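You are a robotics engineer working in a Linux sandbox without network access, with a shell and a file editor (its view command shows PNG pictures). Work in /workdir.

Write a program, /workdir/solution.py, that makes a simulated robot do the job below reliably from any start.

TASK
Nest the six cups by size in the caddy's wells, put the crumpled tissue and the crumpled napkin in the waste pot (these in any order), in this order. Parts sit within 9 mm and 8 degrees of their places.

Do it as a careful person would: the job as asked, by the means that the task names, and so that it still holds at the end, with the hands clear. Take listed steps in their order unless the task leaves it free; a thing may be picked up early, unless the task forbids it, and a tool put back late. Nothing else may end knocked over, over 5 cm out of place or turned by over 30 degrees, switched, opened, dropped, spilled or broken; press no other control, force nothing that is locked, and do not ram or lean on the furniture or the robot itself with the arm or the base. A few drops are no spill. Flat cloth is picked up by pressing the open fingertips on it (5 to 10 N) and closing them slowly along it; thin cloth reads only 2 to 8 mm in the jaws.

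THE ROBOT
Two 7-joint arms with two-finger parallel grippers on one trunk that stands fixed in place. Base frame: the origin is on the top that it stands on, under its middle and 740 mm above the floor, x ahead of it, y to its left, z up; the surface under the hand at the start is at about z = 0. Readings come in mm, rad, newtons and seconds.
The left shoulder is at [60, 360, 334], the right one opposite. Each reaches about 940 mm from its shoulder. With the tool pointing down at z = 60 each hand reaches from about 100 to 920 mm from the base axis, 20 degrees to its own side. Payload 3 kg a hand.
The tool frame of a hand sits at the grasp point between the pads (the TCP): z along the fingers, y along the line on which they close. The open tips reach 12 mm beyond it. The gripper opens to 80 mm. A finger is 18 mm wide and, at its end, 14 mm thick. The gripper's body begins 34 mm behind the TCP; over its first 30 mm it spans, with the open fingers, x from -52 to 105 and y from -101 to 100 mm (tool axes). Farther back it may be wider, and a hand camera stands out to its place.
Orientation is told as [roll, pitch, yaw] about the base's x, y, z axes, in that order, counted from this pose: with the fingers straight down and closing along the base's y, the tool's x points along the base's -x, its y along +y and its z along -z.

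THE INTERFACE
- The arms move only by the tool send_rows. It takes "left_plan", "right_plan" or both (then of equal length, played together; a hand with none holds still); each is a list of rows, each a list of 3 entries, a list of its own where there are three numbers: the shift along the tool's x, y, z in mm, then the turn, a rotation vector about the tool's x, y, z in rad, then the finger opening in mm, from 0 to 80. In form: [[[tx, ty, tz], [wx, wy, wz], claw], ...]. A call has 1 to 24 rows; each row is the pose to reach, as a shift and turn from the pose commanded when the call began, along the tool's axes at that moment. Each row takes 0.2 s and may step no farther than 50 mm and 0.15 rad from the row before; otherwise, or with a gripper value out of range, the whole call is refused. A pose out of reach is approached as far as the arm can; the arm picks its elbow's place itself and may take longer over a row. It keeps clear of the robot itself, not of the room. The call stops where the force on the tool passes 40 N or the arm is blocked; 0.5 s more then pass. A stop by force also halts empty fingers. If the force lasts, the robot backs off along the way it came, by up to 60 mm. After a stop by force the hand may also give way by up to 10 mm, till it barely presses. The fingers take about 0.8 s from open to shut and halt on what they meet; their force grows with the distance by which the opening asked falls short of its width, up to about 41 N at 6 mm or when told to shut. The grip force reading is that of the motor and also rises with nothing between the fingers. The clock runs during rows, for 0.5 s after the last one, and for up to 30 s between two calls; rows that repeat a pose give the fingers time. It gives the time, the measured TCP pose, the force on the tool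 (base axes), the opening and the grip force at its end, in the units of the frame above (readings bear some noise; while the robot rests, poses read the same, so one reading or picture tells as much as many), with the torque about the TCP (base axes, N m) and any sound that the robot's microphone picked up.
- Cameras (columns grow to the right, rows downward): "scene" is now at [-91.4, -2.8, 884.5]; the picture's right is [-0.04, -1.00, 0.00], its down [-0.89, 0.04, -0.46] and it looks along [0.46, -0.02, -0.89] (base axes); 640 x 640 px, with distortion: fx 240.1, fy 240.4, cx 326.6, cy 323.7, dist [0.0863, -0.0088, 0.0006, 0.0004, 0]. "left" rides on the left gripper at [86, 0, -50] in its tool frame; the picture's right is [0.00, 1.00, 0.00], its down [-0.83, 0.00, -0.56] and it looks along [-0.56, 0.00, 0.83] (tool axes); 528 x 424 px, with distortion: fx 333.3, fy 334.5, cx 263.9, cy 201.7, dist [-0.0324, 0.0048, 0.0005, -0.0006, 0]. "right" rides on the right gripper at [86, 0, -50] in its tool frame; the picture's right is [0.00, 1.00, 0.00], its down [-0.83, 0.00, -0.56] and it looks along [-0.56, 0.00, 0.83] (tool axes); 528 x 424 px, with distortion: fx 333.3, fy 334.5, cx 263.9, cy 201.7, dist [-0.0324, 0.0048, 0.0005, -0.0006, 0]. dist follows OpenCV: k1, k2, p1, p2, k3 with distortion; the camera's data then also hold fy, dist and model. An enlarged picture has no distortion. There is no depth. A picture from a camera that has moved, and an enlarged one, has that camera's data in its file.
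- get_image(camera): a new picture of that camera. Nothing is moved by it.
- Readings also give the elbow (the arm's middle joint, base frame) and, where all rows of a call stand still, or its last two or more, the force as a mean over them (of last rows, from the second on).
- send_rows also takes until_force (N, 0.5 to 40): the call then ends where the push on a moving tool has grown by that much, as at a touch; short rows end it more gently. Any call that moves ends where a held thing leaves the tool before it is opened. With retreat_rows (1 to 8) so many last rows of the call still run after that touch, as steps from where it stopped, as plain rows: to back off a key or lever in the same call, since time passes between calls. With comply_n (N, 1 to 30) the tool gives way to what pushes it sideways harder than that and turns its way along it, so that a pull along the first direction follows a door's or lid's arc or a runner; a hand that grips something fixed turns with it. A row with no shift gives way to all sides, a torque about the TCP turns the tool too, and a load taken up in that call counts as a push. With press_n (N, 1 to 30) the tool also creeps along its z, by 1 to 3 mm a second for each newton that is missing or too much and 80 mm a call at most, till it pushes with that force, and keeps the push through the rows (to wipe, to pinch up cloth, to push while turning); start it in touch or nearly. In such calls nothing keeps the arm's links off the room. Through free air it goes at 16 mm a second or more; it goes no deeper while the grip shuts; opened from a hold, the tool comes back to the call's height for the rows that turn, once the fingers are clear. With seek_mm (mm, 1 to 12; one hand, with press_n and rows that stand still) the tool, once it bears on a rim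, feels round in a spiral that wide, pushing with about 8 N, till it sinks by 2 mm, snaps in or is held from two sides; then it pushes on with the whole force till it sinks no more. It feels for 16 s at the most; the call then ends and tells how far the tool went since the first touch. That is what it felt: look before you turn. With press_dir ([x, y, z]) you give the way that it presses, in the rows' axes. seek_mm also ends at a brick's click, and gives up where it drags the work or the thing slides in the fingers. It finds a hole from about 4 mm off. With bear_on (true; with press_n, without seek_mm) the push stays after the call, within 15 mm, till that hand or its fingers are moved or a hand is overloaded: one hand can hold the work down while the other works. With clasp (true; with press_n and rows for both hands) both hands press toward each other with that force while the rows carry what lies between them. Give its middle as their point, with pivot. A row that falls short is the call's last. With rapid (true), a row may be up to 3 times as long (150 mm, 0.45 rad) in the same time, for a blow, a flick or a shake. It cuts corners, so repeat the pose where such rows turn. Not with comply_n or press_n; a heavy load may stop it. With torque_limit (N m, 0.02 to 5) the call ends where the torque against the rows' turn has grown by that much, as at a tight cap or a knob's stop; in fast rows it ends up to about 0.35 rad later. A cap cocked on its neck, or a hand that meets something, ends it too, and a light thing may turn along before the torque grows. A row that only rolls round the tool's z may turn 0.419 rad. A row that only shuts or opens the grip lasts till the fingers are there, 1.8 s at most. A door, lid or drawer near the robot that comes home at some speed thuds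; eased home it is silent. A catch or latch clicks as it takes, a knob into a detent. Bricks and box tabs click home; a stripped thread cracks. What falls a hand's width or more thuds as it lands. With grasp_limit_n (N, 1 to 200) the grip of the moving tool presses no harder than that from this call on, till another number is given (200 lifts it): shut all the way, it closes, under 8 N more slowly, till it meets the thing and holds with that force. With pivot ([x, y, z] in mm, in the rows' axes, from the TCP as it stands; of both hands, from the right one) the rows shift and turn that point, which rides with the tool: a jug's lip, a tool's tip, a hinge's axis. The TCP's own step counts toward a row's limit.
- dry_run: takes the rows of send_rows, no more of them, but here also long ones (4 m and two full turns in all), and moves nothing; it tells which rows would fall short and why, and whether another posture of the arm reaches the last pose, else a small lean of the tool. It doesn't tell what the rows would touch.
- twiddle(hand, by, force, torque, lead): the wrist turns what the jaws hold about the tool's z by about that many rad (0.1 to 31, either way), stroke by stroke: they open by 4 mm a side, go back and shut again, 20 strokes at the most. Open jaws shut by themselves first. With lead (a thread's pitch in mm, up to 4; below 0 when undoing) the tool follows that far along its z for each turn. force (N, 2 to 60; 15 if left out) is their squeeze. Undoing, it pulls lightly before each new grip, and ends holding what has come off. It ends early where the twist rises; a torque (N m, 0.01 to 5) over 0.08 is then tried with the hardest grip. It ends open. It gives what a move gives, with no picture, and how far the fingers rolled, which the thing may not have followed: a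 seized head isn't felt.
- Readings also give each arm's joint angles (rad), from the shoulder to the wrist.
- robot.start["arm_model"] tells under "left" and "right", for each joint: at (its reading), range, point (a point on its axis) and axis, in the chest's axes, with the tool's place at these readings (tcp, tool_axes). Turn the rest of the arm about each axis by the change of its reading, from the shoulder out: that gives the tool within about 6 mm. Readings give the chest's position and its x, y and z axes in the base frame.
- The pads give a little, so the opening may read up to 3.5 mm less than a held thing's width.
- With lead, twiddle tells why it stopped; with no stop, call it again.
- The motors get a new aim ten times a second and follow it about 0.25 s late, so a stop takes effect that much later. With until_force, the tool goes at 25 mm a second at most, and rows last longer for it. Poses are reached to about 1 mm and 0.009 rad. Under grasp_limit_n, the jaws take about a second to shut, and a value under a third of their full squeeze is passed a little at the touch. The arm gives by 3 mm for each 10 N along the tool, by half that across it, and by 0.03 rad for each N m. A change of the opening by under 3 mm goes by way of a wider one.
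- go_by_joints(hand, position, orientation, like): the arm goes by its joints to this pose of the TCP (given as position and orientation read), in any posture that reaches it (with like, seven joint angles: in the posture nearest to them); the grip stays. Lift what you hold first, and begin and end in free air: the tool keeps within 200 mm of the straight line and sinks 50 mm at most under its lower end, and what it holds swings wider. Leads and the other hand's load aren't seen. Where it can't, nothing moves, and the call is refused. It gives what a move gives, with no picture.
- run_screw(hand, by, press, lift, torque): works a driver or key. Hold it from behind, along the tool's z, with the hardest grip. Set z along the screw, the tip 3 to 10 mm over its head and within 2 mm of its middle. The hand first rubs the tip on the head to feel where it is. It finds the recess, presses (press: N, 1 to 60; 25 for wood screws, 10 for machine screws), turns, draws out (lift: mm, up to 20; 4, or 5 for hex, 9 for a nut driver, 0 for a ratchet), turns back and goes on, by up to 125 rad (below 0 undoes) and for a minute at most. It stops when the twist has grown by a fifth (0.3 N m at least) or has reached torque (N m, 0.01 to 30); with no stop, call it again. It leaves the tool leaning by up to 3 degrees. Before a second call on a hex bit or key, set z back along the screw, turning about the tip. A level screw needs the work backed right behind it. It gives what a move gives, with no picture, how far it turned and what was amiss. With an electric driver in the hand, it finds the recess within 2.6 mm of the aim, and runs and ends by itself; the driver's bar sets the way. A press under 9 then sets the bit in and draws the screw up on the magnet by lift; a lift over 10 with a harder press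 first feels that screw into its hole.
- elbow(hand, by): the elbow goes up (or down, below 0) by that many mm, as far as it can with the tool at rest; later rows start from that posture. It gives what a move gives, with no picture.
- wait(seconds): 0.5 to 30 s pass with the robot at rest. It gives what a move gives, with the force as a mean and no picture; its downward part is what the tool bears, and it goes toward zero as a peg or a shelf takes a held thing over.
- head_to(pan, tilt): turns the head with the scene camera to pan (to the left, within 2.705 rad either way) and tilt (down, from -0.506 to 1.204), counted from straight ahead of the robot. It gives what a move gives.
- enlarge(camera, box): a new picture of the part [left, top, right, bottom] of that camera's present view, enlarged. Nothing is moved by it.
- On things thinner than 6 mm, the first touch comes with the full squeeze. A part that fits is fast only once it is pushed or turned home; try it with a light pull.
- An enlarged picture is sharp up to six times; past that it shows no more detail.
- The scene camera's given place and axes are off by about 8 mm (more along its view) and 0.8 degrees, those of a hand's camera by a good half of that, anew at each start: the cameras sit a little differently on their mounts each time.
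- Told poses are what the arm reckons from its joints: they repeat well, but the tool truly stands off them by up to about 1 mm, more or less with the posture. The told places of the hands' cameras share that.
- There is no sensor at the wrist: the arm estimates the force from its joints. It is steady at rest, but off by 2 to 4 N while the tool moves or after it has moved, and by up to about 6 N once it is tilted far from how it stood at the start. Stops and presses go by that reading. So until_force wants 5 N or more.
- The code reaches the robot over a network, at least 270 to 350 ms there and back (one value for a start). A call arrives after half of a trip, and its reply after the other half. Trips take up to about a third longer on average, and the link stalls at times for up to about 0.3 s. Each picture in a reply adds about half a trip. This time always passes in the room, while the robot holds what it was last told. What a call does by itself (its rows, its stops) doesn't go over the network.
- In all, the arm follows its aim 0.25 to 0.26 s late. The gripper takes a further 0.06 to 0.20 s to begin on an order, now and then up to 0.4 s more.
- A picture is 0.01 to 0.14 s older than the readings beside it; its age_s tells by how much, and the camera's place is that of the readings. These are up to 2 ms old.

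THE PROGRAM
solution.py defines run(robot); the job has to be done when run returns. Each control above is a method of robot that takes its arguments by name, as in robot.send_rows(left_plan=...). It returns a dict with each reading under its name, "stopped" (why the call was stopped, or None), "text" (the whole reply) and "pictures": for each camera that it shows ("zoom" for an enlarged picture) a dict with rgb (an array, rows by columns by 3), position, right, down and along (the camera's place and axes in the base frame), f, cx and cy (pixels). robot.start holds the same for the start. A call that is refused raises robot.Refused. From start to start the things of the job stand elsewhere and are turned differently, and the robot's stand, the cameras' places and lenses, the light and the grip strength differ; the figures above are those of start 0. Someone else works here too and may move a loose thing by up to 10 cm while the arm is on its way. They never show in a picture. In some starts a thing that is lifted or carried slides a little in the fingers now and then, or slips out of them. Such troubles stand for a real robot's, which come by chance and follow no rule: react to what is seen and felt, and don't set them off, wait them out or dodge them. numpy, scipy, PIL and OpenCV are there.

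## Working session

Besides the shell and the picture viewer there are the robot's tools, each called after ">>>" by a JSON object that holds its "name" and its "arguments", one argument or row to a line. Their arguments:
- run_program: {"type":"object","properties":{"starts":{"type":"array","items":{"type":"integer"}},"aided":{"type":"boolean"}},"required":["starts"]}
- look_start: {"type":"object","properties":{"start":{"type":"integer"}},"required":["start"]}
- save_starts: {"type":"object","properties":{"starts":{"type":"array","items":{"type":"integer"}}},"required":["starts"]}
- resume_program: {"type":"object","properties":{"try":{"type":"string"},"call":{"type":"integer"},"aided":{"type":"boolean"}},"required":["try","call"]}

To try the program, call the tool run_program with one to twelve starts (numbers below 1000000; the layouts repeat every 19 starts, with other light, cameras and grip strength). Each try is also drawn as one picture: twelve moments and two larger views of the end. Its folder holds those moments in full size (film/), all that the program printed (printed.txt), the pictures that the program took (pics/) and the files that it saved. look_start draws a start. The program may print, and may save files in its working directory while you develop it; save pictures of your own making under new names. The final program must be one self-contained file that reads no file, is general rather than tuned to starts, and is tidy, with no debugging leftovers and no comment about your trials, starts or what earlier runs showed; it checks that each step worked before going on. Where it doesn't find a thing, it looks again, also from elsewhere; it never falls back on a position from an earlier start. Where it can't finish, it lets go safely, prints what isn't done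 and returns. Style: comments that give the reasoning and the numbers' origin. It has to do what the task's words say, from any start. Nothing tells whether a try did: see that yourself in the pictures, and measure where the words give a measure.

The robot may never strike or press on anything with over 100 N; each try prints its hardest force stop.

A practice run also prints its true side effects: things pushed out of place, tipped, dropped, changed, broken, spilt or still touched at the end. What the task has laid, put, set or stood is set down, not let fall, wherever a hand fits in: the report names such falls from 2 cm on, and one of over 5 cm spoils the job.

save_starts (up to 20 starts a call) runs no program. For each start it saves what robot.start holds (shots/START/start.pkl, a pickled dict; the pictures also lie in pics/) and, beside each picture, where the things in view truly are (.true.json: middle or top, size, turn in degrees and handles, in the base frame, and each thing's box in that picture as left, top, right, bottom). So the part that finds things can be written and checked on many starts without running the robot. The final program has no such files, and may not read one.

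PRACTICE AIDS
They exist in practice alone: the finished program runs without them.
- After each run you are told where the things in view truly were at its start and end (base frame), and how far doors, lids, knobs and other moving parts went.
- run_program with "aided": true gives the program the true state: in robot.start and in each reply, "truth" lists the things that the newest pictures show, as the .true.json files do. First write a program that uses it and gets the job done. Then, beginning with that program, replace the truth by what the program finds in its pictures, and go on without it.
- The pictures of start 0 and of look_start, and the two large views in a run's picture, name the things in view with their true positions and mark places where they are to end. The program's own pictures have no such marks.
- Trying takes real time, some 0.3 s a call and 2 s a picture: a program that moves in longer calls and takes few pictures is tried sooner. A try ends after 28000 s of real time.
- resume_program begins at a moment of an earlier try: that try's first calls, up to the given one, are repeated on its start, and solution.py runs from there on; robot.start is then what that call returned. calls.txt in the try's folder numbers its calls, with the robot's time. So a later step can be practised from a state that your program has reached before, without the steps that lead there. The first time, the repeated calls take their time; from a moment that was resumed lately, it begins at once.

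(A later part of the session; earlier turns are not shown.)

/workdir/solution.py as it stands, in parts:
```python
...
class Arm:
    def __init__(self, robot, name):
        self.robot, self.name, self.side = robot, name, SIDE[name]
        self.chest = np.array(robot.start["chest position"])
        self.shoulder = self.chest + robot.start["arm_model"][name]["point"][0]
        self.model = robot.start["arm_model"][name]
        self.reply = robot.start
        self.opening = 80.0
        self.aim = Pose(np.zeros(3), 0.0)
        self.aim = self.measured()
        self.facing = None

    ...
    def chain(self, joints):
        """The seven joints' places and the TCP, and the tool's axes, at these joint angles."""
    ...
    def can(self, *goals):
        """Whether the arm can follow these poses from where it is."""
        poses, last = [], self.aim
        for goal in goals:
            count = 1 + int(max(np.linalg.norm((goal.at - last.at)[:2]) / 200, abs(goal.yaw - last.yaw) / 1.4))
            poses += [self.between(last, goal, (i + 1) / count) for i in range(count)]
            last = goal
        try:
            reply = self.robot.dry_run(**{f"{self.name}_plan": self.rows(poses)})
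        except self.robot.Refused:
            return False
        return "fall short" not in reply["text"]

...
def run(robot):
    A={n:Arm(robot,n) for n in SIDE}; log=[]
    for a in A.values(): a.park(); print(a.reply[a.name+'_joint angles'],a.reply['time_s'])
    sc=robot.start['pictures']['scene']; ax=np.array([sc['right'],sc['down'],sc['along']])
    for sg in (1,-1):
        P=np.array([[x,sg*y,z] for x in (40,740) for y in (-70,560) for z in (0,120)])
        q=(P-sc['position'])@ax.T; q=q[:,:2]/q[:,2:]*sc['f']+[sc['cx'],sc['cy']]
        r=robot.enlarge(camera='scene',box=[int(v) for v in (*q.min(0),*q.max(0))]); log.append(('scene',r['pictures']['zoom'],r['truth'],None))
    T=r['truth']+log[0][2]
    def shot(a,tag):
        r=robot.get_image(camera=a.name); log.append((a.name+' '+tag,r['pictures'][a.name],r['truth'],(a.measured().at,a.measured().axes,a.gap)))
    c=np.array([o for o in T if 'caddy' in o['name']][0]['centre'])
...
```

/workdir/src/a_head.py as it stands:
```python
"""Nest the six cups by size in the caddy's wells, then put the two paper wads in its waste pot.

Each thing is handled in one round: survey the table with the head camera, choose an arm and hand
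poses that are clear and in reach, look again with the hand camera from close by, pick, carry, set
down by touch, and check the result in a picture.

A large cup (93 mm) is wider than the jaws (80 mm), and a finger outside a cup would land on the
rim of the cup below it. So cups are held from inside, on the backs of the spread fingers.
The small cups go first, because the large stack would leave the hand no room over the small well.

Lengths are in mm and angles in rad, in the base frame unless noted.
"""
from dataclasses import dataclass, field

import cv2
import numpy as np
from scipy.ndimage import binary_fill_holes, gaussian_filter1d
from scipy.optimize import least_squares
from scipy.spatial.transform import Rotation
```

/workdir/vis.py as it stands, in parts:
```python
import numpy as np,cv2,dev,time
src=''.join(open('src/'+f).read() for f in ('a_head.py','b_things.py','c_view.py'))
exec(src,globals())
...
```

View /workdir/m.png

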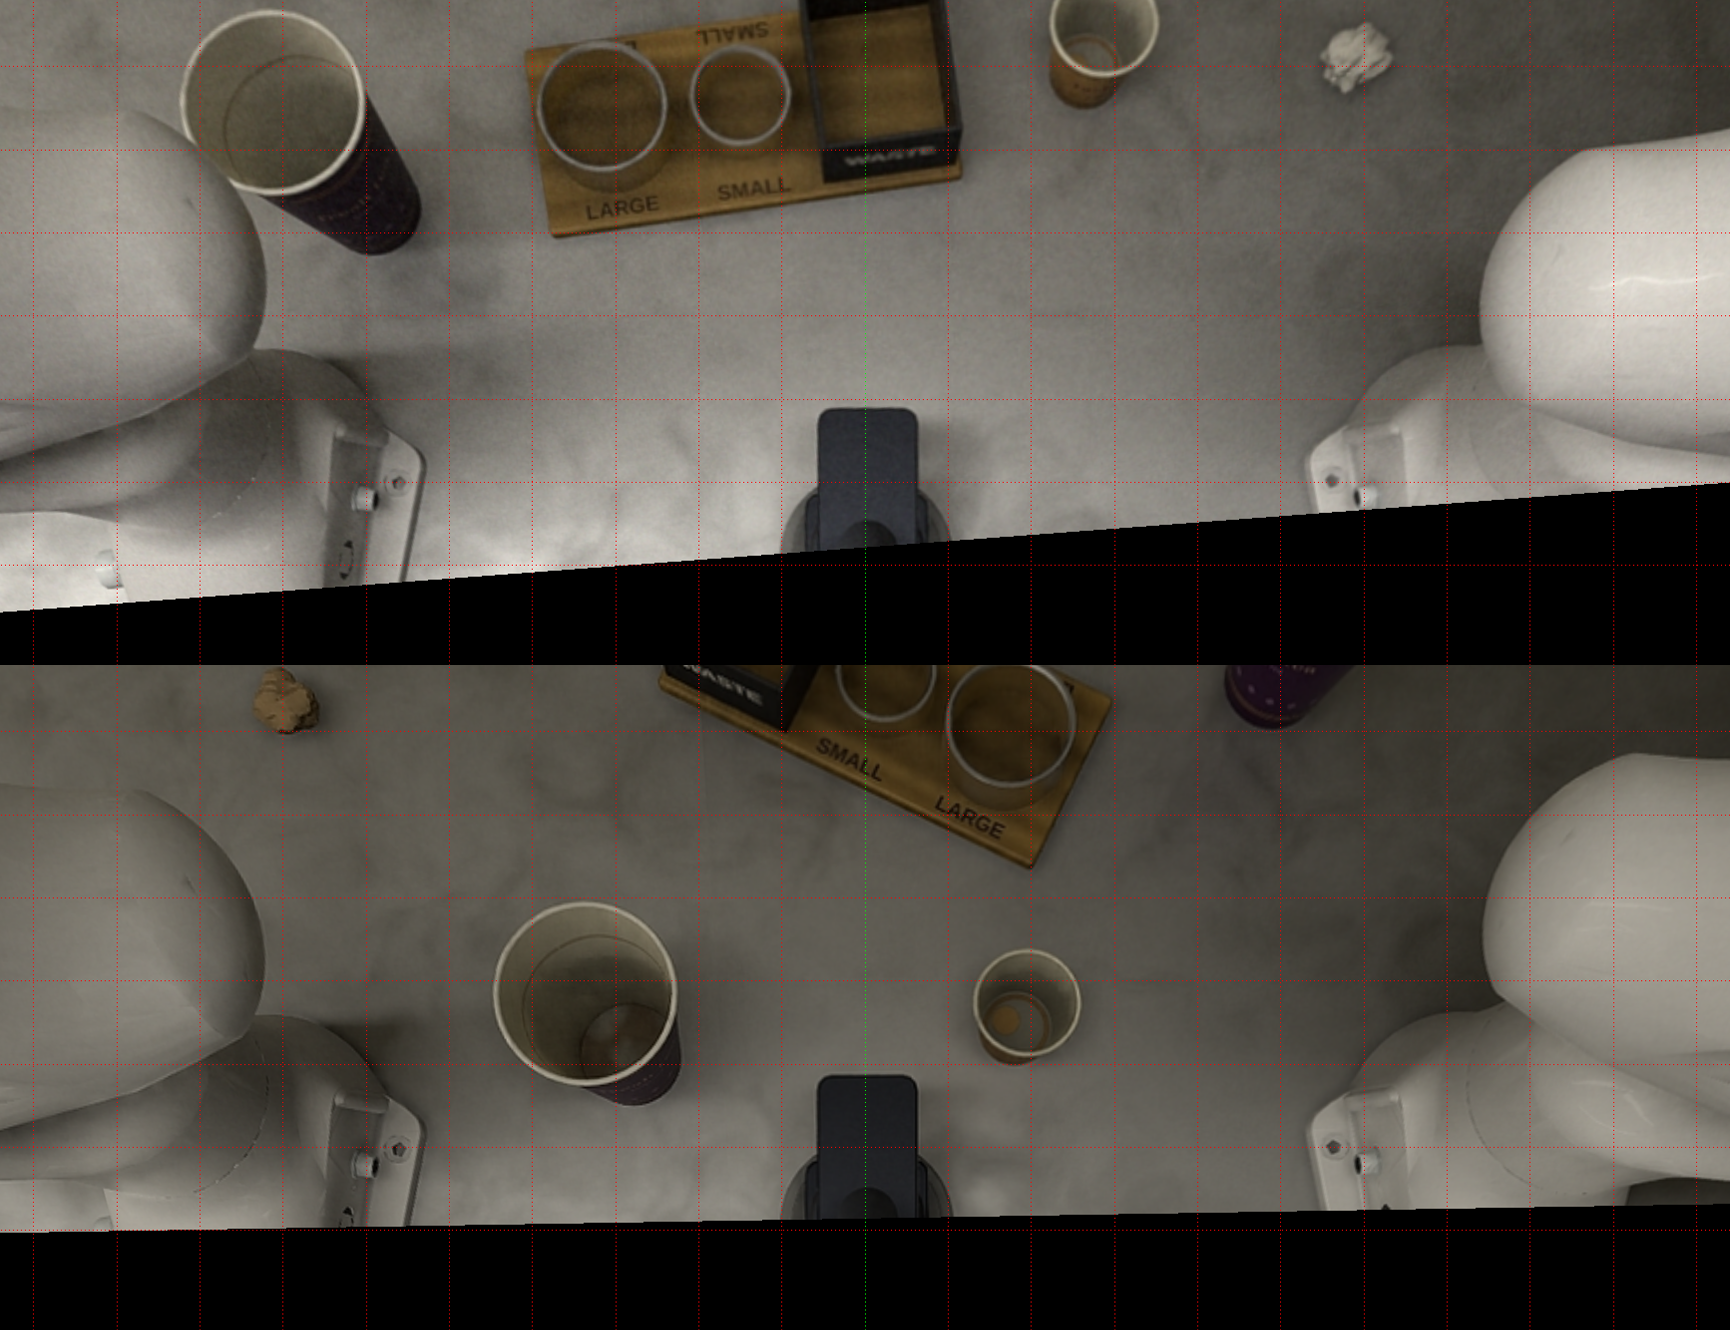

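```bash
cd /workdir; rm -f src/b_tmp.py; cat > src/b_things.py <<'E'

# ---------------------------------------------------------------------------------------------
# The things. Their sizes are measured in pictures; their places are found anew each time.
# ---------------------------------------------------------------------------------------------


@dataclass(frozen=True)
class Kind:
    name: str
    count: int
    height: float   # of a cup: to the middle of its rim's 3 mm bead
    radius: float   # of a cup: that of the bead's middle


@dataclass(frozen=True)
class CupSize(Kind):
    foot: float   # radius of the bottom
    tint: tuple   # weights of red, green and blue that set its wall off from grey
    pitch: float   # from rim to rim in a nested stack
    well_u: float   # its well's place along the caddy
    well_radius: float
    well_height: float
    slim: float   # finger gap that enters the cup with 8 mm or more to spare all round
    touch: float   # finger gap at which the fingers' backs meet the wall
    depth: float   # TCP under the rim; 6 mm lower the fingers' slanted part would bear on the rim


ORANGE, VIOLET = (1.0, 0.0, -1.0), (0.5, -1.0, 0.5)
SMALL = CupSize("small cup", 3, 67.0, 28.85, foot=21.0, tint=ORANGE, pitch=10.8, well_u=0.0,
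                well_radius=27.7, well_height=36.4, slim=4.0, touch=23.0, depth=1.0)
LARGE = CupSize("large cup", 3, 154.0, 44.55, foot=28.5, tint=VIOLET, pitch=13.5, well_u=-79.0,
                well_radius=35.85, well_height=48.4, slim=24.0, touch=55.0, depth=3.0)
WAD = Kind("paper wad", 2, 26.0, 20.0)   # the tissue and the napkin are handled alike
ORDER = (SMALL, LARGE, WAD)

# The caddy's frame: u along the board toward the pot, v across, the origin in the board's middle.
BOARD, BOARD_TOP = (125.0, 56.0), 14.0   # half length and half width; the floor of wells and pot
POT, POT_U, POT_TOP, POT_WALL = (40.0, 49.5), 81.0, 69.0, 4.5   # outer half sizes
TABLE = (np.array([40.0, -580.0]), np.array([760.0, 580.0]))   # the part that the arms can serve
UP = np.array([0.0, 0.0, 1.0])


class Setback(Exception):
    """A step didn't work out. The table is then surveyed again and the round begins anew."""


def wrap(angle):
    return (angle + np.pi) % (2 * np.pi) - np.pi


def turn_z(angle):
    c, s = np.cos(angle), np.sin(angle)
    return np.array([[c, -s, 0], [s, c, 0], [0, 0, 1.0]])


def unit(angle):
    return np.stack([np.cos(angle), np.sin(angle)], -1)


def around(count):
    return unit(np.arange(count) * 2 * np.pi / count)


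def lifted(xy, z):
    xy = np.asarray(xy, float)
    return np.concatenate([xy, np.broadcast_to(z, xy.shape[:-1])[..., None]], -1)


def apart(a, b):
    """The distance between two places, seen from above."""
    return float(np.hypot(a[0] - b[0], a[1] - b[1]))


def box_distance(local, half):
    """The distance to a box about the origin, below 0 inside it."""
    over = abs(local) - half
    return np.linalg.norm(np.maximum(over, 0), axis=-1) + np.minimum(over.max(-1), 0)


def cone(foot, foot_radius, rim, rim_radius):
    """Points round both ends of an upright cup."""
    flat = lifted(around(24), 0.0)
    return np.concatenate([foot + foot_radius * flat, rim + rim_radius * flat])


@dataclass(eq=False)
class Thing:
    kind: Kind
    at: np.ndarray
    outline: np.ndarray = None   # of a wad, seen from above

    def width(self, heading):
        return float(np.ptp(self.outline @ unit(heading)))


@dataclass
class Caddy:
    at: np.ndarray
    yaw: float

    def place(self, u, v=0.0):
        return self.at + u * unit(self.yaw) + v * unit(self.yaw + np.pi / 2)

    def local(self, xy):
        return (xy - self.at) @ turn_z(self.yaw)[:2, :2]

    def corners(self, u, half, *heights):
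        return np.array([[*self.place(u + a * half[0], b * half[1]), z]
                         for a in (-1, 1) for b in (-1, 1) for z in heights])

E
cat > src/c_view.py <<'E'

# ---------------------------------------------------------------------------------------------
# Pictures. There is no depth, so each thing is sought in a top view at its own known height.
# ---------------------------------------------------------------------------------------------


class View:
    """A picture with its camera. Colours are logarithms, counted from the picture's median (the
    grey table), which removes the camera's brightness and colour cast."""

    def __init__(self, camera, picture):
        self.camera, self.picture = camera, picture
        self.logs = np.log(picture["rgb"].astype(np.float32) + 6)   # the 6 damps the grain in the dark
        self.light = self.tint((1 / 3, 1 / 3, 1 / 3))
        self.warm = self.tint(ORANGE)   # also high on wood and on the brown napkin
        self.focal = np.array([picture["f"], picture.get("fy", picture["f"])])
        self.middle = np.array([picture["cx"], picture["cy"]])
        self.distortion = np.array(picture.get("dist", np.zeros(5)), float)
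        self.blind = np.zeros(self.light.shape, np.uint8)
        self.mounted(np.zeros(6))

    def tint(self, weights):
        channel = self.logs @ np.float32(weights)
        return channel - np.median(channel)

    def mounted(self, mount):
        """Correct the camera's told place by a shift and a rotation vector, in its own axes."""
        told = np.array([self.picture[axis] for axis in ("right", "down", "along")])
        self.position = self.picture["position"] + mount[:3] @ told
        self.axes = Rotation.from_rotvec(mount[3:]).as_matrix() @ told
        return self

    def project(self, points):
        seen = (points - self.position) @ self.axes.T
        # Clipping keeps points that are behind the camera or far outside from folding back in.
        x, y = np.moveaxis(np.clip(seen[..., :2] / np.maximum(seen[..., 2:], 1e-3), -1.6, 1.6), -1, 0)
        k1, k2, p1, p2, _ = self.distortion
        r2 = x * x + y * y
        radial = 1 + k1 * r2 + k2 * r2 * r2
        bent = [x * radial + 2 * p1 * x * y + p2 * (r2 + 2 * x * x),
                y * radial + 2 * p2 * x * y + p1 * (r2 + 2 * y * y)]
        return np.stack(bent, -1) * self.focal + self.middle

    def on_level(self, pixels, z):
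        """The xy where these pixels' rays meet the level plane at z."""
        flat = ((pixels - self.middle) / self.focal).reshape(-1, 1, 2)
        rays = lifted(cv2.undistortPoints(flat, np.eye(3), self.distortion)[:, 0], 1.0) @ self.axes
        return self.position[:2] + rays[:, :2] * ((z - self.position[2]) / rays[:, 2])[:, None]

    def sample(self, channel, points):
        """The channel's values at a 2-D array of points; NaN where the picture doesn't show them."""
        known = np.where(self.blind, np.float32(np.nan), channel)
        return cv2.remap(known, self.project(points).astype(np.float32), None, cv2.INTER_LINEAR,
                         borderValue=np.nan)

    def shown(self, points):
        """The share of these points that lies in the picture's usable part."""
        return np.isfinite(self.sample(self.light, points[None])).mean()

    def hide(self, points):
        """From now on, leave out the part of the picture that the hull of these points covers."""
        if ((points - self.position) @ self.axes[2]).min() > 10:
            cv2.fillConvexPoly(self.blind, cv2.convexHull(self.project(points).astype(np.int32)), 1)


def joined(left, right):
    """One picture from two enlargements that lie side by side in the same camera's view."""
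    scale = left["f"] / right["f"]
    move = np.array([[scale, 0, left["cx"] - scale * right["cx"]], [0, scale, left["cy"] - scale * right["cy"]]])
    rows, columns = left["rgb"].shape[:2]
    size = int(move[0, 2] + scale * right["rgb"].shape[1]), rows
    rgb = cv2.warpAffine(right["rgb"], move, size, borderMode=cv2.BORDER_REPLICATE)
    rgb[:, :columns] = left["rgb"]
    return {**left, "rgb": rgb}


def grid(low, high, step):
    """The xy of a top view's cells, indexed [x, y]."""
    return np.stack(np.meshgrid(*(np.arange(a, b, step) for a, b in zip(low, high)), indexing="ij"), -1)


def shifted(image, cells):
    """The top view, read at each cell plus the given offset."""
    move = np.array([[1, 0, -cells[1]], [0, 1, -cells[0]]], float)
    return cv2.warpAffine(image, move, image.shape[::-1], borderValue=np.nan)


@dataclass
class Ring:
    """A level, bright ring in one picture: a cup's rim or a well's edge."""
    view: View
    z: float   # the height and the radius that it was sought with
    sought: float
    at: np.ndarray
    radius: float
    share: float   # of its round that was traced
    pixels: np.ndarray

    @property
    def centre(self):
        """Its middle in space: a ring that looks too wide is that much nearer to the camera."""
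        camera = self.view.position
        return camera + (lifted(self.at, self.z) - camera) * self.sought / self.radius


def trace_ring(view, at, sought, z, slack=4.0, least=0.25):
    """Follow a bright bead within slack of the given circle, over at least that share of its round."""
    spokes, radius = around(90), sought
    for reach in (slack, 2.0):
        steps = np.arange(-reach - 3, reach + 3.1, 0.25)
        points = lifted(at + (radius + steps)[:, None] * spokes[:, None], z)
        light = gaussian_filter1d(view.sample(view.light, points), 2.0, axis=1)
        # The bead is 3 mm wide, so it is compared with what lies 3 mm (12 steps) to either side.
        ridge = np.nan_to_num(light[:, 12:-12] - np.maximum(light[:, :-24], light[:, 24:]), nan=-1)
        lit = ridge.max(1) > 0.03   # about three times the smoothed grain
        if lit.mean() < least:
            return None
        crest = points[lit, 12 + ridge.argmax(1)[lit], :2]
        fit = least_squares(lambda p: np.append(np.linalg.norm(crest - p[:2], axis=1) - p[2], 0.3 * (p[2] - sought)),
                            [*at, radius], loss="cauchy", f_scale=0.5)
        at, radius, close = fit.x[:2], fit.x[2], abs(fit.fun[:-1]) < 1.0
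    share = close.sum() / len(spokes)
    return Ring(view, z, sought, at, radius, share, view.project(lifted(crest[close], z))) if share >= least else None


def find_rings(view, radius, z, low, high, least=0.55):
    """The bright rings of this radius and height between low and high, the most complete first.
    Chance arcs on other things make up less than half a round."""
    step = 1.5
    cells = grid(low - radius - 6, high + radius + 6, step)
    light = view.sample(cv2.GaussianBlur(view.light, (0, 0), 0.7), lifted(cells, z))
    votes = np.zeros_like(light)
    for spoke in around(36)[:18]:
        sides = np.maximum(shifted(light, spoke * 3.5 / step), shifted(light, -spoke * 3.5 / step))
        ridge = np.nan_to_num(np.clip((light - sides) / 0.06, 0, 1))
        for sign in (1, -1):
            votes += np.nan_to_num(shifted(ridge, sign * spoke * radius / step)) / 36
    rings = []
    for _ in range(10):
        at = cells[np.unravel_index(votes.argmax(), votes.shape)]
        if votes.max() < least / 2.5:
            break
        votes[np.linalg.norm(cells - at, axis=-1) < radius] = 0
        ring = trace_ring(view, at, radius, z, least=least)
        if ring and abs(ring.radius / radius - 1) < 0.07:   # an uncorrected camera is off by up to 4 %
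            rings.append(ring)
    return sorted(rings, key=lambda ring: -ring.share)


def find_foot(view, size, near):
    """The middle of a held cup's bottom, from the edge that it turns to the camera; None if unclear."""
    toward = view.position - near
    spokes = unit(np.arctan2(toward[1], toward[0]) + np.linspace(-1.1, 1.1, 23))
    middles = grid(near[:2] - 16, near[:2] + 16, 0.5).reshape(-1, 1, 2)
    tint = cv2.GaussianBlur(view.tint(size.tint), (0, 0), 1.0)
    inside, outside = (view.sample(tint, lifted(middles + (size.foot + step) * spokes, near[2])) for step in (-1, 1))
    contrast = np.nan_to_num(inside - outside).mean(1)   # either wall is about 0.8 off grey
    return lifted(middles[contrast.argmax(), 0], near[2]) if contrast.max() > 0.2 else None


def match_caddy(view, low, high, yaws, step):
    """The best score and caddy with its middle between low and high. The pattern is wood inside the
    board's outline and none outside, and the pot's black top edge with lighter things beside it."""
    reach = 150.0   # takes in the board at any yaw
    cells = grid(low - reach, high + reach + step, step)
    wood = np.clip(view.sample(view.warm, lifted(cells, BOARD_TOP)) / 0.5, 0, 1)
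    dark = np.clip(-view.sample(view.light, lifted(cells, POT_TOP)) / 0.7, -0.5, 1.5)
    wood, dark = np.nan_to_num(wood, nan=0.3), np.nan_to_num(dark, nan=0.3)
    offsets = grid([-reach, -reach], [reach + 1, reach + 1], step)
    best = -np.inf, None
    for yaw in yaws:
        local = Caddy(np.zeros(2), yaw).local(offsets)
        edge = box_distance(local, BOARD) / (3 * step)
        board = -edge * np.exp(-edge ** 2) * (local[..., 0] < POT_U - POT[0])
        edge = (box_distance(local - [POT_U, 0], POT) + POT_WALL / 2) / max(1.5 * step, POT_WALL)
        pot = (1 - 2 * edge ** 2) * np.exp(-edge ** 2)
        score = sum(cv2.matchTemplate(image, np.float32(2 * (shape - shape.mean()) / abs(shape).sum()), cv2.TM_CCORR)
                    for image, shape in ((wood, board), (dark, pot)))
        i, j = np.unravel_index(score.argmax(), score.shape)
        if score[i, j] > best[0]:
            best = float(score[i, j]), Caddy(cells[i, j] + reach, float(yaw))
    return best


def find_caddy(view, low, high):
    """The caddy, coarsely and then to 1 mm; None if nothing there scores half of what it does in full view."""
    score, rough = match_caddy(view, low, high, np.arange(0, 2 * np.pi, 0.1), 5.0)
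    LOG('caddy score %s %.2f' % (view.camera, score), 2)  #DEV
    if score > 0.65:
        return match_caddy(view, rough.at - 10, rough.at + 10, rough.yaw + np.arange(-0.1, 0.11, 0.0125), 1.0)[1]


def creased(view, cells, z):
    """The cells (1 mm) that creased things cover. The white tissue can be as grey as the table and
    the napkin is as brown as wood, but only they have crisp edges: the table's shades are soft."""
    crispness = 0
    for channel, weight in ((view.light, 1.0), (view.warm, 0.5)):
        top = view.sample(cv2.GaussianBlur(channel, (0, 0), 0.8), lifted(cells, z))
        top = cv2.GaussianBlur(top, (5, 5), 0.8)
        crispness = crispness + weight * np.hypot(*np.gradient(top - cv2.GaussianBlur(top, (9, 9), 2.5)))
    seen = np.isfinite(crispness)
    grain = np.median(crispness[seen]) if seen.any() else 0.0
    marked = np.uint8(np.nan_to_num(crispness) > max(0.008, 3.5 * grain))
    small, wide = (cv2.getStructuringElement(cv2.MORPH_ELLIPSE, (mm, mm)) for mm in (7, 15))
    solid = binary_fill_holes(cv2.morphologyEx(marked, cv2.MORPH_CLOSE, small))
    return cv2.morphologyEx(np.uint8(solid), cv2.MORPH_OPEN, wide)   # sheds lines and specks


def find_wads(view, low, high):
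    """Compact, creased patches of a wad's size: 35 by 41 mm, and up to 14 more with blur and slant."""
    cells = grid(low - 40, high + 40, 1.0)
    wads = []
    for line in cv2.findContours(creased(view, cells, WAD.height / 2), cv2.RETR_EXTERNAL, cv2.CHAIN_APPROX_NONE)[0]:
        outline = cells[line[:, 0, 1], line[:, 0, 0]]
        widths = np.ptp(outline @ around(24).T, axis=0)
        if widths.min() > 27 and widths.max() < 64 and cv2.contourArea(line) > 0.62 * widths.min() * widths.max():
            wads.append(Thing(WAD, (outline.min(0) + outline.max(0)) / 2, outline))
    return wads


def fit_mounts(rings):
    """The errors of the cameras' mounts that make all sightings of each ring agree, and the misfit.
    Uncorrected, the head camera misplaces things by up to 25 mm and a hand camera by up to 11."""
    cameras = ("scene", "left", "right")
    spreads = np.array([[8, 8, 15, 0.014, 0.014, 0.014]] + [[4.5, 4.5, 8, 0.008, 0.008, 0.008]] * 2)   # as told
    firsts, owners = [], []
    for ring in rings:   # two cups of a size stand at least 58 mm apart
        same = [i for i, first in enumerate(firsts) if first.z == ring.z and apart(first.at, ring.at) < 40]
        owners.append(same[0] if same else len(firsts))
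        firsts += [] if same else [ring]

    def misfits(guess):
        mounts, middles = guess[:18].reshape(3, 6) * spreads, guess[18:].reshape(-1, 2)
        parts = [guess[:18]]
        for ring, owner in zip(rings, owners):
            view = ring.view.mounted(mounts[cameras.index(ring.view.camera)])
            off = np.linalg.norm(view.on_level(ring.pixels[::6], ring.z) - middles[owner], axis=1) - ring.sought
            parts.append(off / 2.5)   # 15 such points count as the arm's own error of under 1 mm
        return np.concatenate(parts)

    fit = least_squares(misfits, np.concatenate([np.zeros(18), *(ring.at for ring in firsts)]), loss="soft_l1")
    return dict(zip(cameras, fit.x[:18].reshape(3, 6) * spreads)), 2.5 * np.percentile(abs(fit.fun[18:]), 90)

E
cat > src/d_arm.py <<'E'

# ---------------------------------------------------------------------------------------------
# Moving the arms
# ---------------------------------------------------------------------------------------------

DOWN = np.diag([-1.0, 1.0, -1.0])   # tool axes at orientation [0, 0, 0]
SIDE = {"left": 1.0, "right": -1.0}
CAMERA_PLACE = np.array([86.0, 0.0, -50.0])   # in the tool frame
CAMERA_SLANT = 0.595   # the hand camera's axis off the tool's z, toward the fingers
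WRIST_BACK, WRIST_OFFSET = 207.0, 88.0   # from the arm model: TCP to wrist axis, and its side step
TOUCH = 7.0   # N; the force reading is off by up to 4 N while the tool moves


@dataclass(eq=False)
class Pose:
    """A TCP pose: fingers down, leaned, then turned by yaw (not wrapped, which keeps the wrist's
    winding). The lean turns with the hand, so a held cup stays upright while only yaw changes."""
    at: np.ndarray
    yaw: float
    lean: np.ndarray

    @cached_property
    def axes(self):
        return turn_z(self.yaw) @ Rotation.from_rotvec(self.lean).as_matrix() @ DOWN

    def moved(self, at):
        return Pose(np.array(at, float), self.yaw, self.lean)

    def at_height(self, z):
        return self.moved(lifted(self.at[:2], z))

    def toward(self, other, share):
        return Pose(self.at + share * (other.at - self.at), self.yaw + share * (other.yaw - self.yaw),
                    self.lean + share * (other.lean - self.lean))

    def to_base(self, points):
        return self.at + points @ self.axes.T

    def to_tool(self, points):
        return (points - self.at) @ self.axes


def pitched(angle):
    """The lean that keeps the jaws' line level; above 0 it raises the camera's side of the hand."""
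    return np.array([0.0, angle, 0.0])


class Arm:
    def __init__(self, robot, name):
        self.robot, self.name, self.side = robot, name, SIDE[name]
        self.chest = np.array(robot.start["chest position"])
        self.model = robot.start["arm_model"][name]
        self.shoulder = self.chest + self.model["point"][0]
        self.reply = robot.start
        self.opening = 80.0
        self.aim = self.measured(0.0)
        self.facing = None   # set while it is parked

    def reading(self, what):
        return np.array(self.reply[f"{self.name}_{what}"])

    @property
    def gap(self):
        return float(self.reading("finger_gap"))

    def measured(self, near_yaw=None):
        near_yaw = self.aim.yaw if near_yaw is None else near_yaw
        turn = Rotation.from_euler("xyz", self.reading("orientation"))
        _, _, z, w = turn.as_quat()
        yaw = near_yaw + wrap(2 * np.arctan2(z, w) - near_yaw)
        return Pose(self.reading("position"), yaw, Rotation.from_matrix(turn_z(-yaw) @ turn.as_matrix()).as_rotvec())

    def forward(self, joints):
        """The TCP and the tool's axes at these joint angles."""
        turn, shift = np.eye(3), self.chest
        for angle, at, point, axis in zip(joints, self.model["at"], self.model["point"], self.model["axis"]):
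            place = turn @ point + shift
            turn = turn @ Rotation.from_rotvec((angle - at) * np.array(axis)).as_matrix()
            shift = place - turn @ point
        return turn @ self.model["tcp"] + shift, turn @ np.array(self.model["tool_axes"]).T

    def bearing(self, at):
        return float(np.arctan2(at[1] - self.shoulder[1], at[0] - self.shoulder[0]))

    def wound(self, at, yaw):
        """The same yaw, wound into the last joint's range, whose middle is 45 degrees inward."""
        middle = self.bearing(at) - self.side * np.pi / 4
        return middle + wrap(yaw - middle)

    def wrist(self, pose):
        """Where the wrist's joint is when it lies toward the shoulder, as it does in easy postures."""
        axis = pose.axes[:, 2]
        back = pose.at - WRIST_BACK * axis
        inward = np.cross(axis, np.cross(self.shoulder - back, axis))
        return back + WRIST_OFFSET * inward / np.linalg.norm(inward)

    def strain(self, pose):
        """A rough cost of a pose for this arm, infinite where it is plainly out of reach.
        It only ranks candidates; dry_run has the last word."""
        span = np.linalg.norm(self.wrist(pose) - self.shoulder)
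        twist = abs(pose.yaw - self.bearing(pose.at) + self.side * np.pi / 4)
        # The elbow's range lets shoulder and wrist be 213 to 719 apart; the last joint turns 2.86.
        if not 205 < span < 712 or twist > 2.75:
            return np.inf
        return max(0, 290 - span) / 25 + max(0, span - 640) / 25 + max(0, twist - 1.6) ** 2

    def rows(self, poses):
        return [[self.aim.to_tool(pose.at).tolist(),
                 Rotation.from_matrix(self.aim.axes.T @ pose.axes).as_rotvec().tolist(), self.opening]
                for pose in poses]

    def between(self, start, goal, share):
        """A pose on the straight way, pushed outward where that would cut in toward the shoulder."""
        pose = start.toward(goal, share)
        least = min(330.0, apart(start.at, self.shoulder), apart(goal.at, self.shoulder))
        pose.at[:2] += (pose.at - self.shoulder)[:2] * max(0.0, least / apart(pose.at, self.shoulder) - 1)
        return pose

    def can(self, *goals):
        """Whether the arm can follow these poses from where it is."""
        poses, last = [], self.aim
        for goal in goals:
            count = 1 + int(max(apart(goal.at, last.at) / 200, abs(goal.yaw - last.yaw) / 1.4))
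            poses += [self.between(last, goal, (i + 1) / count) for i in range(count)]
            last = goal
        try:
            reply = self.robot.dry_run(**{f"{self.name}_plan": self.rows(poses)})
        except self.robot.Refused as why:
            LOG('dry refused %s' % why)  #DEV
            return False
        if "fall short" in reply["text"]: LOG('dry %s of %d: %s' % (self.name, len(poses), reply["text"][:230]), 2)  #DEV
        return "fall short" not in reply["text"]

    def send(self, poses, **options):
        """Play one call's rows. True if the tool got to the last of them."""
        self.facing = None
        self.reply = self.robot.send_rows(**{f"{self.name}_plan": self.rows(poses)}, **options)
        goal, now = poses[-1], self.measured(poses[-1].yaw)
        arrived = (not self.reply["stopped"] and np.linalg.norm(now.at - goal.at) < 6
                   and abs(now.yaw - goal.yaw) + np.linalg.norm(now.lean - goal.lean) < 0.06)
        if not arrived: LOG('short %s goal %s now %s: %s' % (self.name, goal.at.round(1), now.at.round(1), self.reply["stopped"]))  #DEV
        # Rows count from the commanded pose, which is not reported. After a stop it is the measured
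        # one; otherwise half of the difference is taken over, so that no offset can build up.
        self.aim = goal.toward(now, 0.5) if arrived else self.measured((self.aim.yaw + goal.yaw) / 2)
        return arrived

    def attempt(self, goal, step=45.0, **options):
        """Move to a pose, easing in and out. True if it got there without a stop."""
        start = self.aim
        turn = abs(goal.yaw - start.yaw) + np.linalg.norm(goal.lean - start.lean)
        way = np.array([self.between(start, goal, share).at for share in np.linspace(0, 1, 21)])
        length = 20 * np.linalg.norm(np.diff(way, axis=0), axis=1).max()
        count = int(max(length / step, turn / 0.135)) + 1   # a row may go 50 mm and 0.15 rad
        shares = np.cumsum([0.4] + [1.0] * count + [0.4] if count > 1 else [1.0])
        poses = [self.between(start, goal, share) for share in shares / shares[-1]]
        return all(self.send(poses[i:i + 24], **options) for i in range(0, len(poses), 24))

    def go(self, goal, step=45.0, **options):
        if not self.attempt(goal, step, **options):
            raise Setback(f"the {self.name} arm stopped short ({self.reply['stopped'] or 'out of reach'})")

    def rise(self, z):
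        if self.aim.at[2] < z - 1:
            self.attempt(self.aim.at_height(z), step=30.0)

    def fingers(self, opening, **options):
        self.opening = float(np.clip(opening, 0, 80))
        aim = self.aim
        if self.send([aim], **options):
            self.aim = aim

    def park(self, facing=None):
        """Stand the upper arm upright, with the hand high and swung outward: clear of the head
        camera's view and of the other arm. Joints 1 and 3 then share an axis, so the shoulder's
        wide housing can be turned to show its slim side toward the heading `facing`."""
        outward = self.side * 0.55
        facing = outward if facing is None else float(np.clip(facing, -1.5, 1.5))
        if self.facing is not None and abs(facing - self.facing) < 0.15:
            return
        # The last joint differs with the facing, as a move to the very same pose is skipped.
        joints = [-self.side * facing, 0.0, -self.side * (outward - facing), 1.55, 0.0, 1.59, 0.5 * facing]
        at, axes = self.forward(joints)
        self.rise(300.0)   # a move by joints may sink by 50 mm, and the large stack is 196 high
        try:
            self.reply = self.robot.go_by_joints(
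                hand=self.name, position=at.tolist(), like=joints,
                orientation=Rotation.from_matrix(axes @ DOWN).as_euler("xyz").tolist())
            self.aim = self.measured(outward)
        except self.robot.Refused as why:
            LOG('park refused %s' % why)  #DEV
            self.attempt(Pose(at, outward, pitched(0.0)))
        self.facing = facing

    def viewpoint(self, target, yaw, slant, height):
        """The pose at that height from which the hand camera sees target, slant off the vertical."""
        pose = Pose(np.zeros(3), self.wound(target, yaw), pitched(CAMERA_SLANT - slant))
        camera = pose.to_base(CAMERA_PLACE)
        reach = (height + camera[2]) * np.tan(slant - 0.06)   # a little farther from the fingers
        return pose.moved(lifted(target - camera[:2] - reach * unit(yaw), height))

    def fingers_hull(self, side):
        """One finger's corners with a margin: 21 wide, 15 thick at the tip and 27 at the hand's body."""
        return self.measured().to_base(np.array([[x, side * (self.gap / 2 + y), z] for x in (-13, 13)
                                                 for y, z in ((-2, 15), (17, 15), (-2, -34), (32, -34))]))

E
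cat > src/e_room.py <<'E'

# ---------------------------------------------------------------------------------------------
# What stands where, and the room that it leaves for a hand
# ---------------------------------------------------------------------------------------------


def block(xs, ys, zs):
    """Points that fill a box, at most 15 mm apart."""
    sides = [np.linspace(a, b, int((b - a) / 15) + 2) for a, b in (xs, ys, zs)]
    return np.stack(np.meshgrid(*sides), -1).reshape(-1, 3)


# The hand without its fingers, in the tool frame: as told, and measured where nothing was told.
HAND = np.concatenate([
    block((-31, 31), (-103, 103), (-110, -33)),   # the gripper's body
    block((-55, -40), (-18, 18), (-86, -44)),   # the box on its back
    block((40, 113), (-17, 17), (-89, -47)),   # the camera on its stalk
    lifted(95 * around(24), -112.0),   # the arm's last link, whichever way its bulge points
    lifted(60 * around(12), -200.0)])
WRIST_RADIUS = 75.0
WAD_OPENING = 62.0   # a wad's length and 10 mm on either side
OPEN_FINGERS = np.array([[x, side * (WAD_OPENING / 2 + y), z] for side in (-1, 1) for x in (-10, 10)
                         for y, z in ((0, 12), (15, 12), (15, -6), (27, -24))])


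class Room:
    def __init__(self, arms):
        self.arms = arms
        self.caddy = None
        self.loose = []   # the things on the table
        self.done = dict.fromkeys(ORDER, 0)   # how many are in the caddy

    def things(self, kind):
        return [thing for thing in self.loose if thing.kind is kind]

    def missing(self, kind):
        return kind.count - self.done[kind] - len(self.things(kind))

    def seat(self, size):
        """The height of the next cup's foot."""
        return BOARD_TOP + self.done[size] * size.pitch

    def mouth(self, size):
        """The radius and height of the ring that the next cup enters: the well's or the top cup's."""
        if self.done[size]:
            return size.radius, self.seat(size) - size.pitch + size.height
        return size.well_radius, size.well_height

    def columns(self, skip=None):
        """The things as upright cylinders: x, y, radius and top."""
        found = [(*thing.at, thing.kind.radius + 2, thing.kind.height + 2) for thing in self.loose if thing is not skip]
        for size in (SMALL, LARGE):
            radius, top = self.mouth(size)
            found.append((*self.caddy.place(size.well_u), radius + 2, top + 2))
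        return found

    def robot_columns(self):
        """The camera's post with its clamp, and each arm's plate and upright links."""
        return [(0, 0, 30, 900), (0, 0, 55, 80), (55, 0, 40, 40)] + [
            (*arm.shoulder[:2], radius, top) for arm in self.arms for radius, top in ((105, 30), (80, 150), (65, 650))]

    def tallest(self):
        return max(top for *_, top in self.columns() + [(POT_TOP,)])

    def distance(self, points, skip=None):
        """From each point to the nearest thing, part of the robot, or the wall."""
        x, y, radius, top = np.array(self.columns(skip) + self.robot_columns(), float).T
        beside, above = np.hypot(points[:, :1] - x, points[:, 1:2] - y) - radius, points[:, 2:] - top
        gaps = np.hypot(np.maximum(beside, 0), np.maximum(above, 0)) + np.minimum(np.maximum(beside, above), 0)
        local = lifted(self.caddy.local(points[:, :2]), points[:, 2])
        # The wall is at least 730 ahead, and well behind the farthest thing.
        wall = max([720.0] + [thing.at[0] + 115 for thing in self.loose])
        return np.min([gaps.min(1), wall - points[:, 0], box_distance(local, (*BOARD, BOARD_TOP)),
                       box_distance(local - [POT_U, 0, 0], (*POT, POT_TOP))], axis=0)

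    def clearance(self, arm, pose, skip=None, shape=HAND):
        """Everything stands on the table, so what is clear at a pose is clear straight above it too."""
        points = pose.to_base(shape)
        gaps = self.distance(np.vstack([points, arm.wrist(pose)]), skip)
        return min(gaps[:-1].min(), gaps[-1] - WRIST_RADIUS, points[:len(HAND), 2].min())

    def cost(self, arm, pose, travel, skip=None, shape=HAND):
        """How awkward it is to come down to a pose from the travel height; infinite under 6 mm of room."""
        strain = max(arm.strain(pose), arm.strain(pose.at_height(travel)))
        if strain == np.inf:
            return np.inf
        room = self.clearance(arm, pose, skip, shape)
        return np.inf if room < 6 else strain + (max(0, 30 - room) / 9) ** 2 + 6 * pose.lean @ pose.lean

    def in_sight(self, view, thing):
        """Whether the picture has to show a thing that is there: framed, and with nothing in the way."""
        top = lifted(thing.at + thing.kind.radius * around(8), thing.kind.height)
        rays = top + np.linspace(0.02, 0.9, 40)[:, None, None] * (view.position - top)
        rays = rays[rays[..., 0] > 60]   # the head camera looks past its own post
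        shoulders = min(np.linalg.norm(rays - arm.shoulder, axis=1).min() for arm in self.arms)
        return view.shown(top) == 1 and shoulders > 145 and self.distance(rays, thing).min() > 0

    def note(self, view, kind, seen):
        """Take over what a picture shows of a kind, and keep what it couldn't have shown."""
        unseen = [old for old in self.things(kind)
                  if all(apart(old.at, new.at) > 30 for new in seen) and not self.in_sight(view, old)]
        wanted = kind.count - self.done[kind]
        if len(seen) + len(unseen) > wanted:   # one has been moved: most likely the nearest
            unseen.sort(key=lambda old: -min((apart(old.at, new.at) for new in seen), default=0))
        self.loose = [thing for thing in self.loose if thing.kind is not kind] + (seen + unseen)[:wanted]

    def take_stock(self, view, low, high):
        """Find the loose things in a picture, the tall ones first, as they hide what is behind them.
        Returns the cups' rims. What was found is left out of the picture from then on."""
        view.hide(self.caddy.corners(0, np.add(BOARD, 4), 0, BOARD_TOP))
        view.hide(self.caddy.corners(POT_U, np.add(POT, 4), 0, POT_TOP + 2))
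        for size in (SMALL, LARGE):
            (radius, top), well = self.mouth(size), self.caddy.place(size.well_u)
            view.hide(cone(lifted(well, BOARD_TOP), size.well_radius + 4, lifted(well, top + 2), radius + 6))
        rims = []
        for size in (LARGE, SMALL):
            found = find_rings(view, size.radius, size.height, low, high)
            self.note(view, size, [Thing(size, ring.at) for ring in found])
            rims += found
            for cup in self.things(size):
                view.hide(cone(lifted(cup.at, 0), size.foot + 4, lifted(cup.at, size.height + 1), size.radius + 4))
        # Bolts on the robot's plates look creased too.
        self.note(view, WAD, [wad for wad in find_wads(view, low, high)
                              if all(apart(wad.at, column) > column[2] + 15 for column in self.robot_columns())])
        return rims

    def free_spots(self, thing):
        """Places where a thing could stand with room for a hand, the nearest to the table's middle first."""
        spots = grid([280, -400], [601, 401], 40.0).reshape(-1, 2)
        spots = [spot for spot, room in zip(spots, self.distance(lifted(spots, 5.0), thing))
                 if room > thing.kind.radius + 45 and apart(spot, thing.at) > 100
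                 and all(apart(spot, other.at) > 150 for other in self.loose if other is not thing)]
        return sorted(spots, key=lambda spot: apart(spot, (450, 0)))

E
cat > src/f_job.py <<'E'

# ---------------------------------------------------------------------------------------------
# The job
# ---------------------------------------------------------------------------------------------

YAWS = np.arange(24) * np.pi / 12
# Leaning the camera's side down by more than 0.2 would show it a held cup's rim edge on.
CUP_LEANS = (0.0, 0.15, 0.3, 0.45, -0.18)
WAD_LEANS = (0.0, 0.15, 0.3, 0.45, -0.15, -0.3, -0.45)
SPREAD = 3.5   # the gap asked beyond the touch: presses with about 20 N and leaves the cup round
WAD_GRIP_Z, WAD_GRIP_N = 21.0, 15.0   # the tips then reach 4 mm under a wad's widest part
ROUNDS = 24   # eight things, and twice as many rounds again for setbacks


@dataclass
class Plan:
    cost: float
    arm: Arm
    thing: Thing
    pick: Pose
    place: Pose
    travel: float   # the TCP's height on the way


@dataclass
class Hold:
    """A held cup: the middles of its rim and foot, in the tool frame."""
    size: CupSize
    rim: np.ndarray
    foot: np.ndarray

    def standing(self, pose, foot):
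        """The pose, nearly the given one, that has the cup upright with its foot at that place."""
        axis = turn_z(-pose.yaw) @ pose.axes @ (self.rim - self.foot)
        upright = Pose(np.zeros(3), pose.yaw, pose.lean + np.cross(axis / np.linalg.norm(axis), UP))
        return upright.moved(foot - upright.to_base(self.foot))


class Job:
    def __init__(self, robot):
        self.robot = robot
        self.arms = [Arm(robot, name) for name in SIDE]
        self.room = Room(self.arms)
        self.mounts = {camera: np.zeros(6) for camera in ("scene", *SIDE)}
        self.setbacks = dict.fromkeys(self.arms, 0)

    # ----- Looking -----

    def head_view(self):
        """The table in two enlargements; the plain picture has only 4 mm a pixel there."""
        whole = View("scene", self.robot.start["pictures"]["scene"])
        low, high = TABLE
        corners = whole.project(np.array([[x, y, z] for x in (low[0], high[0]) for y in (low[1], high[1]) for z in (0, 100)]))
        left, right = corners[:, 0].min(), corners[:, 0].max()
        row, side = (corners[:, 1].min() + corners[:, 1].max()) / 2, (right - left) / 2 + 4
        tiles = [self.robot.enlarge(camera="scene", box=[int(x), int(row - side / 2), int(x) + int(side), int(row - side / 2) + int(side)])
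                 for x in (left, right - side)]
        return View("scene", joined(*(tile["pictures"]["zoom"] for tile in tiles))).mounted(self.mounts["scene"])

    def hand_view(self, arm):
        view = View(arm.name, self.robot.get_image(camera=arm.name)["pictures"][arm.name])
        view.mounted(self.mounts[arm.name])
        for side in (-1, 1):
            view.hide(arm.fingers_hull(side))
        return view

    def look_from(self, arm, target, yaw, slant, height):
        """A picture of target from about that direction; None if the arm can't get there."""
        for other in self.arms:
            if other is not arm:
                other.park()
        arm.rise(self.room.tallest() + 50)
        height = max(height, self.room.tallest() + 55)
        for turn in (0.0, 0.45, -0.45, 0.9, -0.9):
            pose = arm.viewpoint(target, yaw + turn, slant, height)
            if arm.strain(pose) < 4 and self.room.clearance(arm, pose) > 30 and arm.can(pose):
                arm.opening = 80.0
                arm.go(pose)
                return self.hand_view(arm)

    def search_views(self, arm):
        """Pictures from above of this arm's half of the table, first of what its shoulder hides."""
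        for x, y, turn in ((250, 380, -1.6), (520, 300, -0.6), (220, 130, 0.0), (560, 30, 0.0), (300, 450, 1.2)):
            target = np.array([x, arm.side * y], float)
            view = self.look_from(arm, target, arm.bearing(target) + arm.side * turn, 0.25, 360.0)
            if view:
                yield view

    def find_caddy(self):
        """Park the arms and find the caddy; returns the picture that shows it."""
        for _ in range(2):
            for arm in self.arms:
                arm.park()
            view = self.head_view()
            caddy = find_caddy(view, *TABLE)
            if caddy:
                self.room.caddy = caddy
                return view
        raise Setback("the caddy is not to be seen")

    def well_rings(self, view, caddy):
        rings = [trace_ring(view, caddy.place(size.well_u), size.well_radius, size.well_height, 6.0, 0.5)
                 for size in (SMALL, LARGE)]
        return [ring for ring in rings if ring]

    def calibrate(self):
        """Correct the three cameras' mounts: a foot has only 5 mm of play in its well. Each hand looks
        at the wells from three sides, heights and slants, and at the cups on its half of the table."""
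        room = self.room
        view = self.find_caddy()
        rings = self.well_rings(view, room.caddy) + room.take_stock(view, *TABLE)
        for arm in self.arms:
            for turn, slant, height in ((-1.7, 0.15, 230.0), (-0.5, 0.5, 225.0), (0.9, 0.25, 300.0)):
                at = room.caddy.at
                view = self.look_from(arm, at, arm.bearing(at) + arm.side * turn, slant, height)
                caddy = view and find_caddy(view, at - 120, at + 120)
                if caddy:
                    room.caddy = caddy
                    rings += self.well_rings(view, caddy) + room.take_stock(view, *TABLE)
            for view in islice(self.search_views(arm), 2):
                rings += room.take_stock(view, *TABLE)
        self.mounts, misfit = fit_mounts(rings)
        LOG('calibrated %d rings misfit %.2f %s' % (len(rings), misfit, [(c, sum(r.view.camera == c for r in rings)) for c in self.mounts]))  #DEV
        if misfit > 1.5 or any(sum(ring.view.camera == camera for ring in rings) < 4 for camera in self.mounts):
            raise Setback("the cameras don't agree yet")

    def survey(self, kinds):
        """Bring the places up to date. What the head camera misses of these kinds, the hands search for."""
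        self.room.take_stock(self.find_caddy(), *TABLE)
        views = chain.from_iterable(self.search_views(arm) for arm in self.arms)
        while any(self.room.missing(kind) for kind in kinds):
            view = next(views, None)
            if view is None:
                break
            LOG('searching')  #DEV
            self.room.take_stock(view, *TABLE)
        for arm in self.arms:
            arm.park()
        CHECK_ROOM(self.room)  #DEV

    # ----- Planning -----

    def travel_height(self, kind):
        """High enough for what hangs under the hand to pass 22 mm over everything."""
        return max(250.0, self.room.tallest() + kind.height + 22)

    def poses(self, arm, at, yaws, leans, travel, **how):
        """The usable (cost, pose) at a place, the best first."""
        poses = [Pose(at, arm.wound(at, yaw), pitched(lean)) for yaw in yaws for lean in leans]
        rated = [(self.room.cost(arm, pose, travel, **how), pose) for pose in poses]
        return sorted((pair for pair in rated if pair[0] < np.inf), key=lambda pair: pair[0])

    def pot_spot(self):
        """The wads lie side by side: 9 mm off the middle leaves each 5 mm from the wall."""
        return self.room.caddy.place(POT_U + (9.0, -9.0)[self.room.done[WAD]])

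    def places(self, arm, thing, leans, travel, spot=None):
        """The usable (cost, pose) for setting a thing down on a spot of the table, else in the caddy."""
        room, kind = self.room, thing.kind
        if kind is WAD and spot is None:   # the fingers only fit along the pot's long side
            return self.poses(arm, lifted(self.pot_spot(), 48.0), room.caddy.yaw + np.array([0, np.pi]),
                              leans[:3] + leans[4:6], travel, skip=thing)
        if kind is WAD:
            return self.poses(arm, lifted(spot, WAD_GRIP_Z), YAWS, leans, travel, skip=thing)
        foot = lifted(room.caddy.place(kind.well_u), room.seat(kind)) if spot is None else lifted(spot, 0.0)
        return self.poses(arm, foot + (kind.height - kind.depth) * UP, YAWS, leans, travel, skip=thing)

    def options(self, arm, thing, spot):
        """Ways for this arm to move a thing: for each lean the best yaw, and the best unlike it."""
        kind, travel = thing.kind, self.travel_height(thing.kind)
        for lean in WAD_LEANS if kind is WAD else CUP_LEANS:
            if kind is WAD:
                picks = self.poses(arm, lifted(thing.at, WAD_GRIP_Z), YAWS, [lean], travel, skip=thing,
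                                   shape=np.vstack([HAND, OPEN_FINGERS]))
                # The narrower the grip, the deeper the fingers can go into the pot.
                picks = sorted(((cost + (thing.width(pose.yaw + np.pi / 2) - 35) / 4, pose) for cost, pose in picks),
                               key=lambda pair: pair[0])
            else:
                picks = self.poses(arm, lifted(thing.at, kind.height - kind.depth), YAWS, [lean], travel, skip=thing)
            places = picks and self.places(arm, thing, WAD_LEANS if kind is WAD else [lean], travel, spot)
            for (pick_cost, pick), (place_cost, place) in product(two_unlike(picks), two_unlike(places)):
                cost = pick_cost + place_cost + 0.1 * abs(pick.yaw - place.yaw) + apart(pick.at, arm.shoulder) / 1000
                yield Plan(cost + self.setbacks[arm], arm, thing, pick, place, travel)

    def plan(self, things, arms, spot=None):
        """The easiest way to move one of these things that the arm can really follow, or None."""
        plans = [plan for thing in things for arm in arms for plan in self.options(arm, thing, spot)]
        refusals = []
        while plans and len(refusals) < 14:
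            # Each refusal makes the like of it less promising, so that unlike ways get their turn.
            plan = min(plans, key=lambda plan: plan.cost + sum(
                0.3 + (np.allclose(plan.pick.lean, refused.pick.lean) or plan.pick is refused.pick)
                for refused in refusals if refused.arm is plan.arm and refused.thing is plan.thing))
            plans.remove(plan)
            arm, over_pick, over_place = plan.arm, plan.pick.at_height(plan.travel), plan.place.at_height(plan.travel)
            for idle in self.arms:
                if idle is not arm:
                    nearest = min(plan.pick.at, plan.place.at, key=lambda at: apart(at, idle.shoulder))
                    idle.park(idle.bearing(nearest) if apart(nearest, idle.shoulder) < 300 else None)
            if arm.can(over_pick, plan.pick, over_pick, over_place, plan.place):
                LOG('plan %s %s at %s cost %.1f pick yaw %.2f lean %.2f room %.0f place yaw %.2f lean %.2f room %.0f refusals %d' % (arm.name, plan.thing.kind.name, plan.thing.at.round(), plan.cost, plan.pick.yaw, plan.pick.lean[1], self.room.clearance(arm, plan.pick, plan.thing), plan.place.yaw, plan.place.lean[1], self.room.clearance(arm, plan.place, plan.thing), len(refusals)))  #DEV
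                return plan
            refusals.append(plan)

    def make_way(self, thing):
        """Where no arm can take a thing straight to the caddy: set aside a large cup that crowds it or
        its well, or else set the thing itself down where both arms reach it."""
        ends = [thing.at, self.room.caddy.place(getattr(thing.kind, "well_u", POT_U))]
        crowding = [cup for cup in self.room.things(LARGE)
                    if thing.kind is SMALL and min(apart(cup.at, end) for end in ends) < 160]
        for mover in crowding + [thing]:
            for spot in self.room.free_spots(mover)[:6:2]:
                plan = self.plan([mover], self.arms, spot)
                if plan:
                    return plan, spot
        raise Setback(f"no arm has a clear way to a {thing.kind.name}")

    # ----- Handling -----

    def confirm(self, arm, thing):
        """Look for a thing where it was. Someone may have moved it, or a neighbour, meanwhile."""
        self.room.take_stock(self.hand_view(arm), thing.at - 160, thing.at + 160)
        seen = [new for new in self.room.things(thing.kind) if new is not thing and apart(new.at, thing.at) < 20]
        if not seen:
            self.room.loose = [other for other in self.room.loose if other is not thing]
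            raise Setback(f"the {thing.kind.name} is no longer where it was")
        CHECK_THING(seen[0])  #DEV
        return seen[0]

    def approach(self, plan, spot):
        """Come down until the fingertips are 14 mm over the thing, looking on the way.
        Returns the plan, with the thing's place as seen from there."""
        arm, kind = plan.arm, plan.thing.kind
        arm.opening = WAD_OPENING if kind is WAD else kind.slim
        arm.go(plan.pick.at_height(plan.travel))
        thing = self.confirm(arm, plan.thing)
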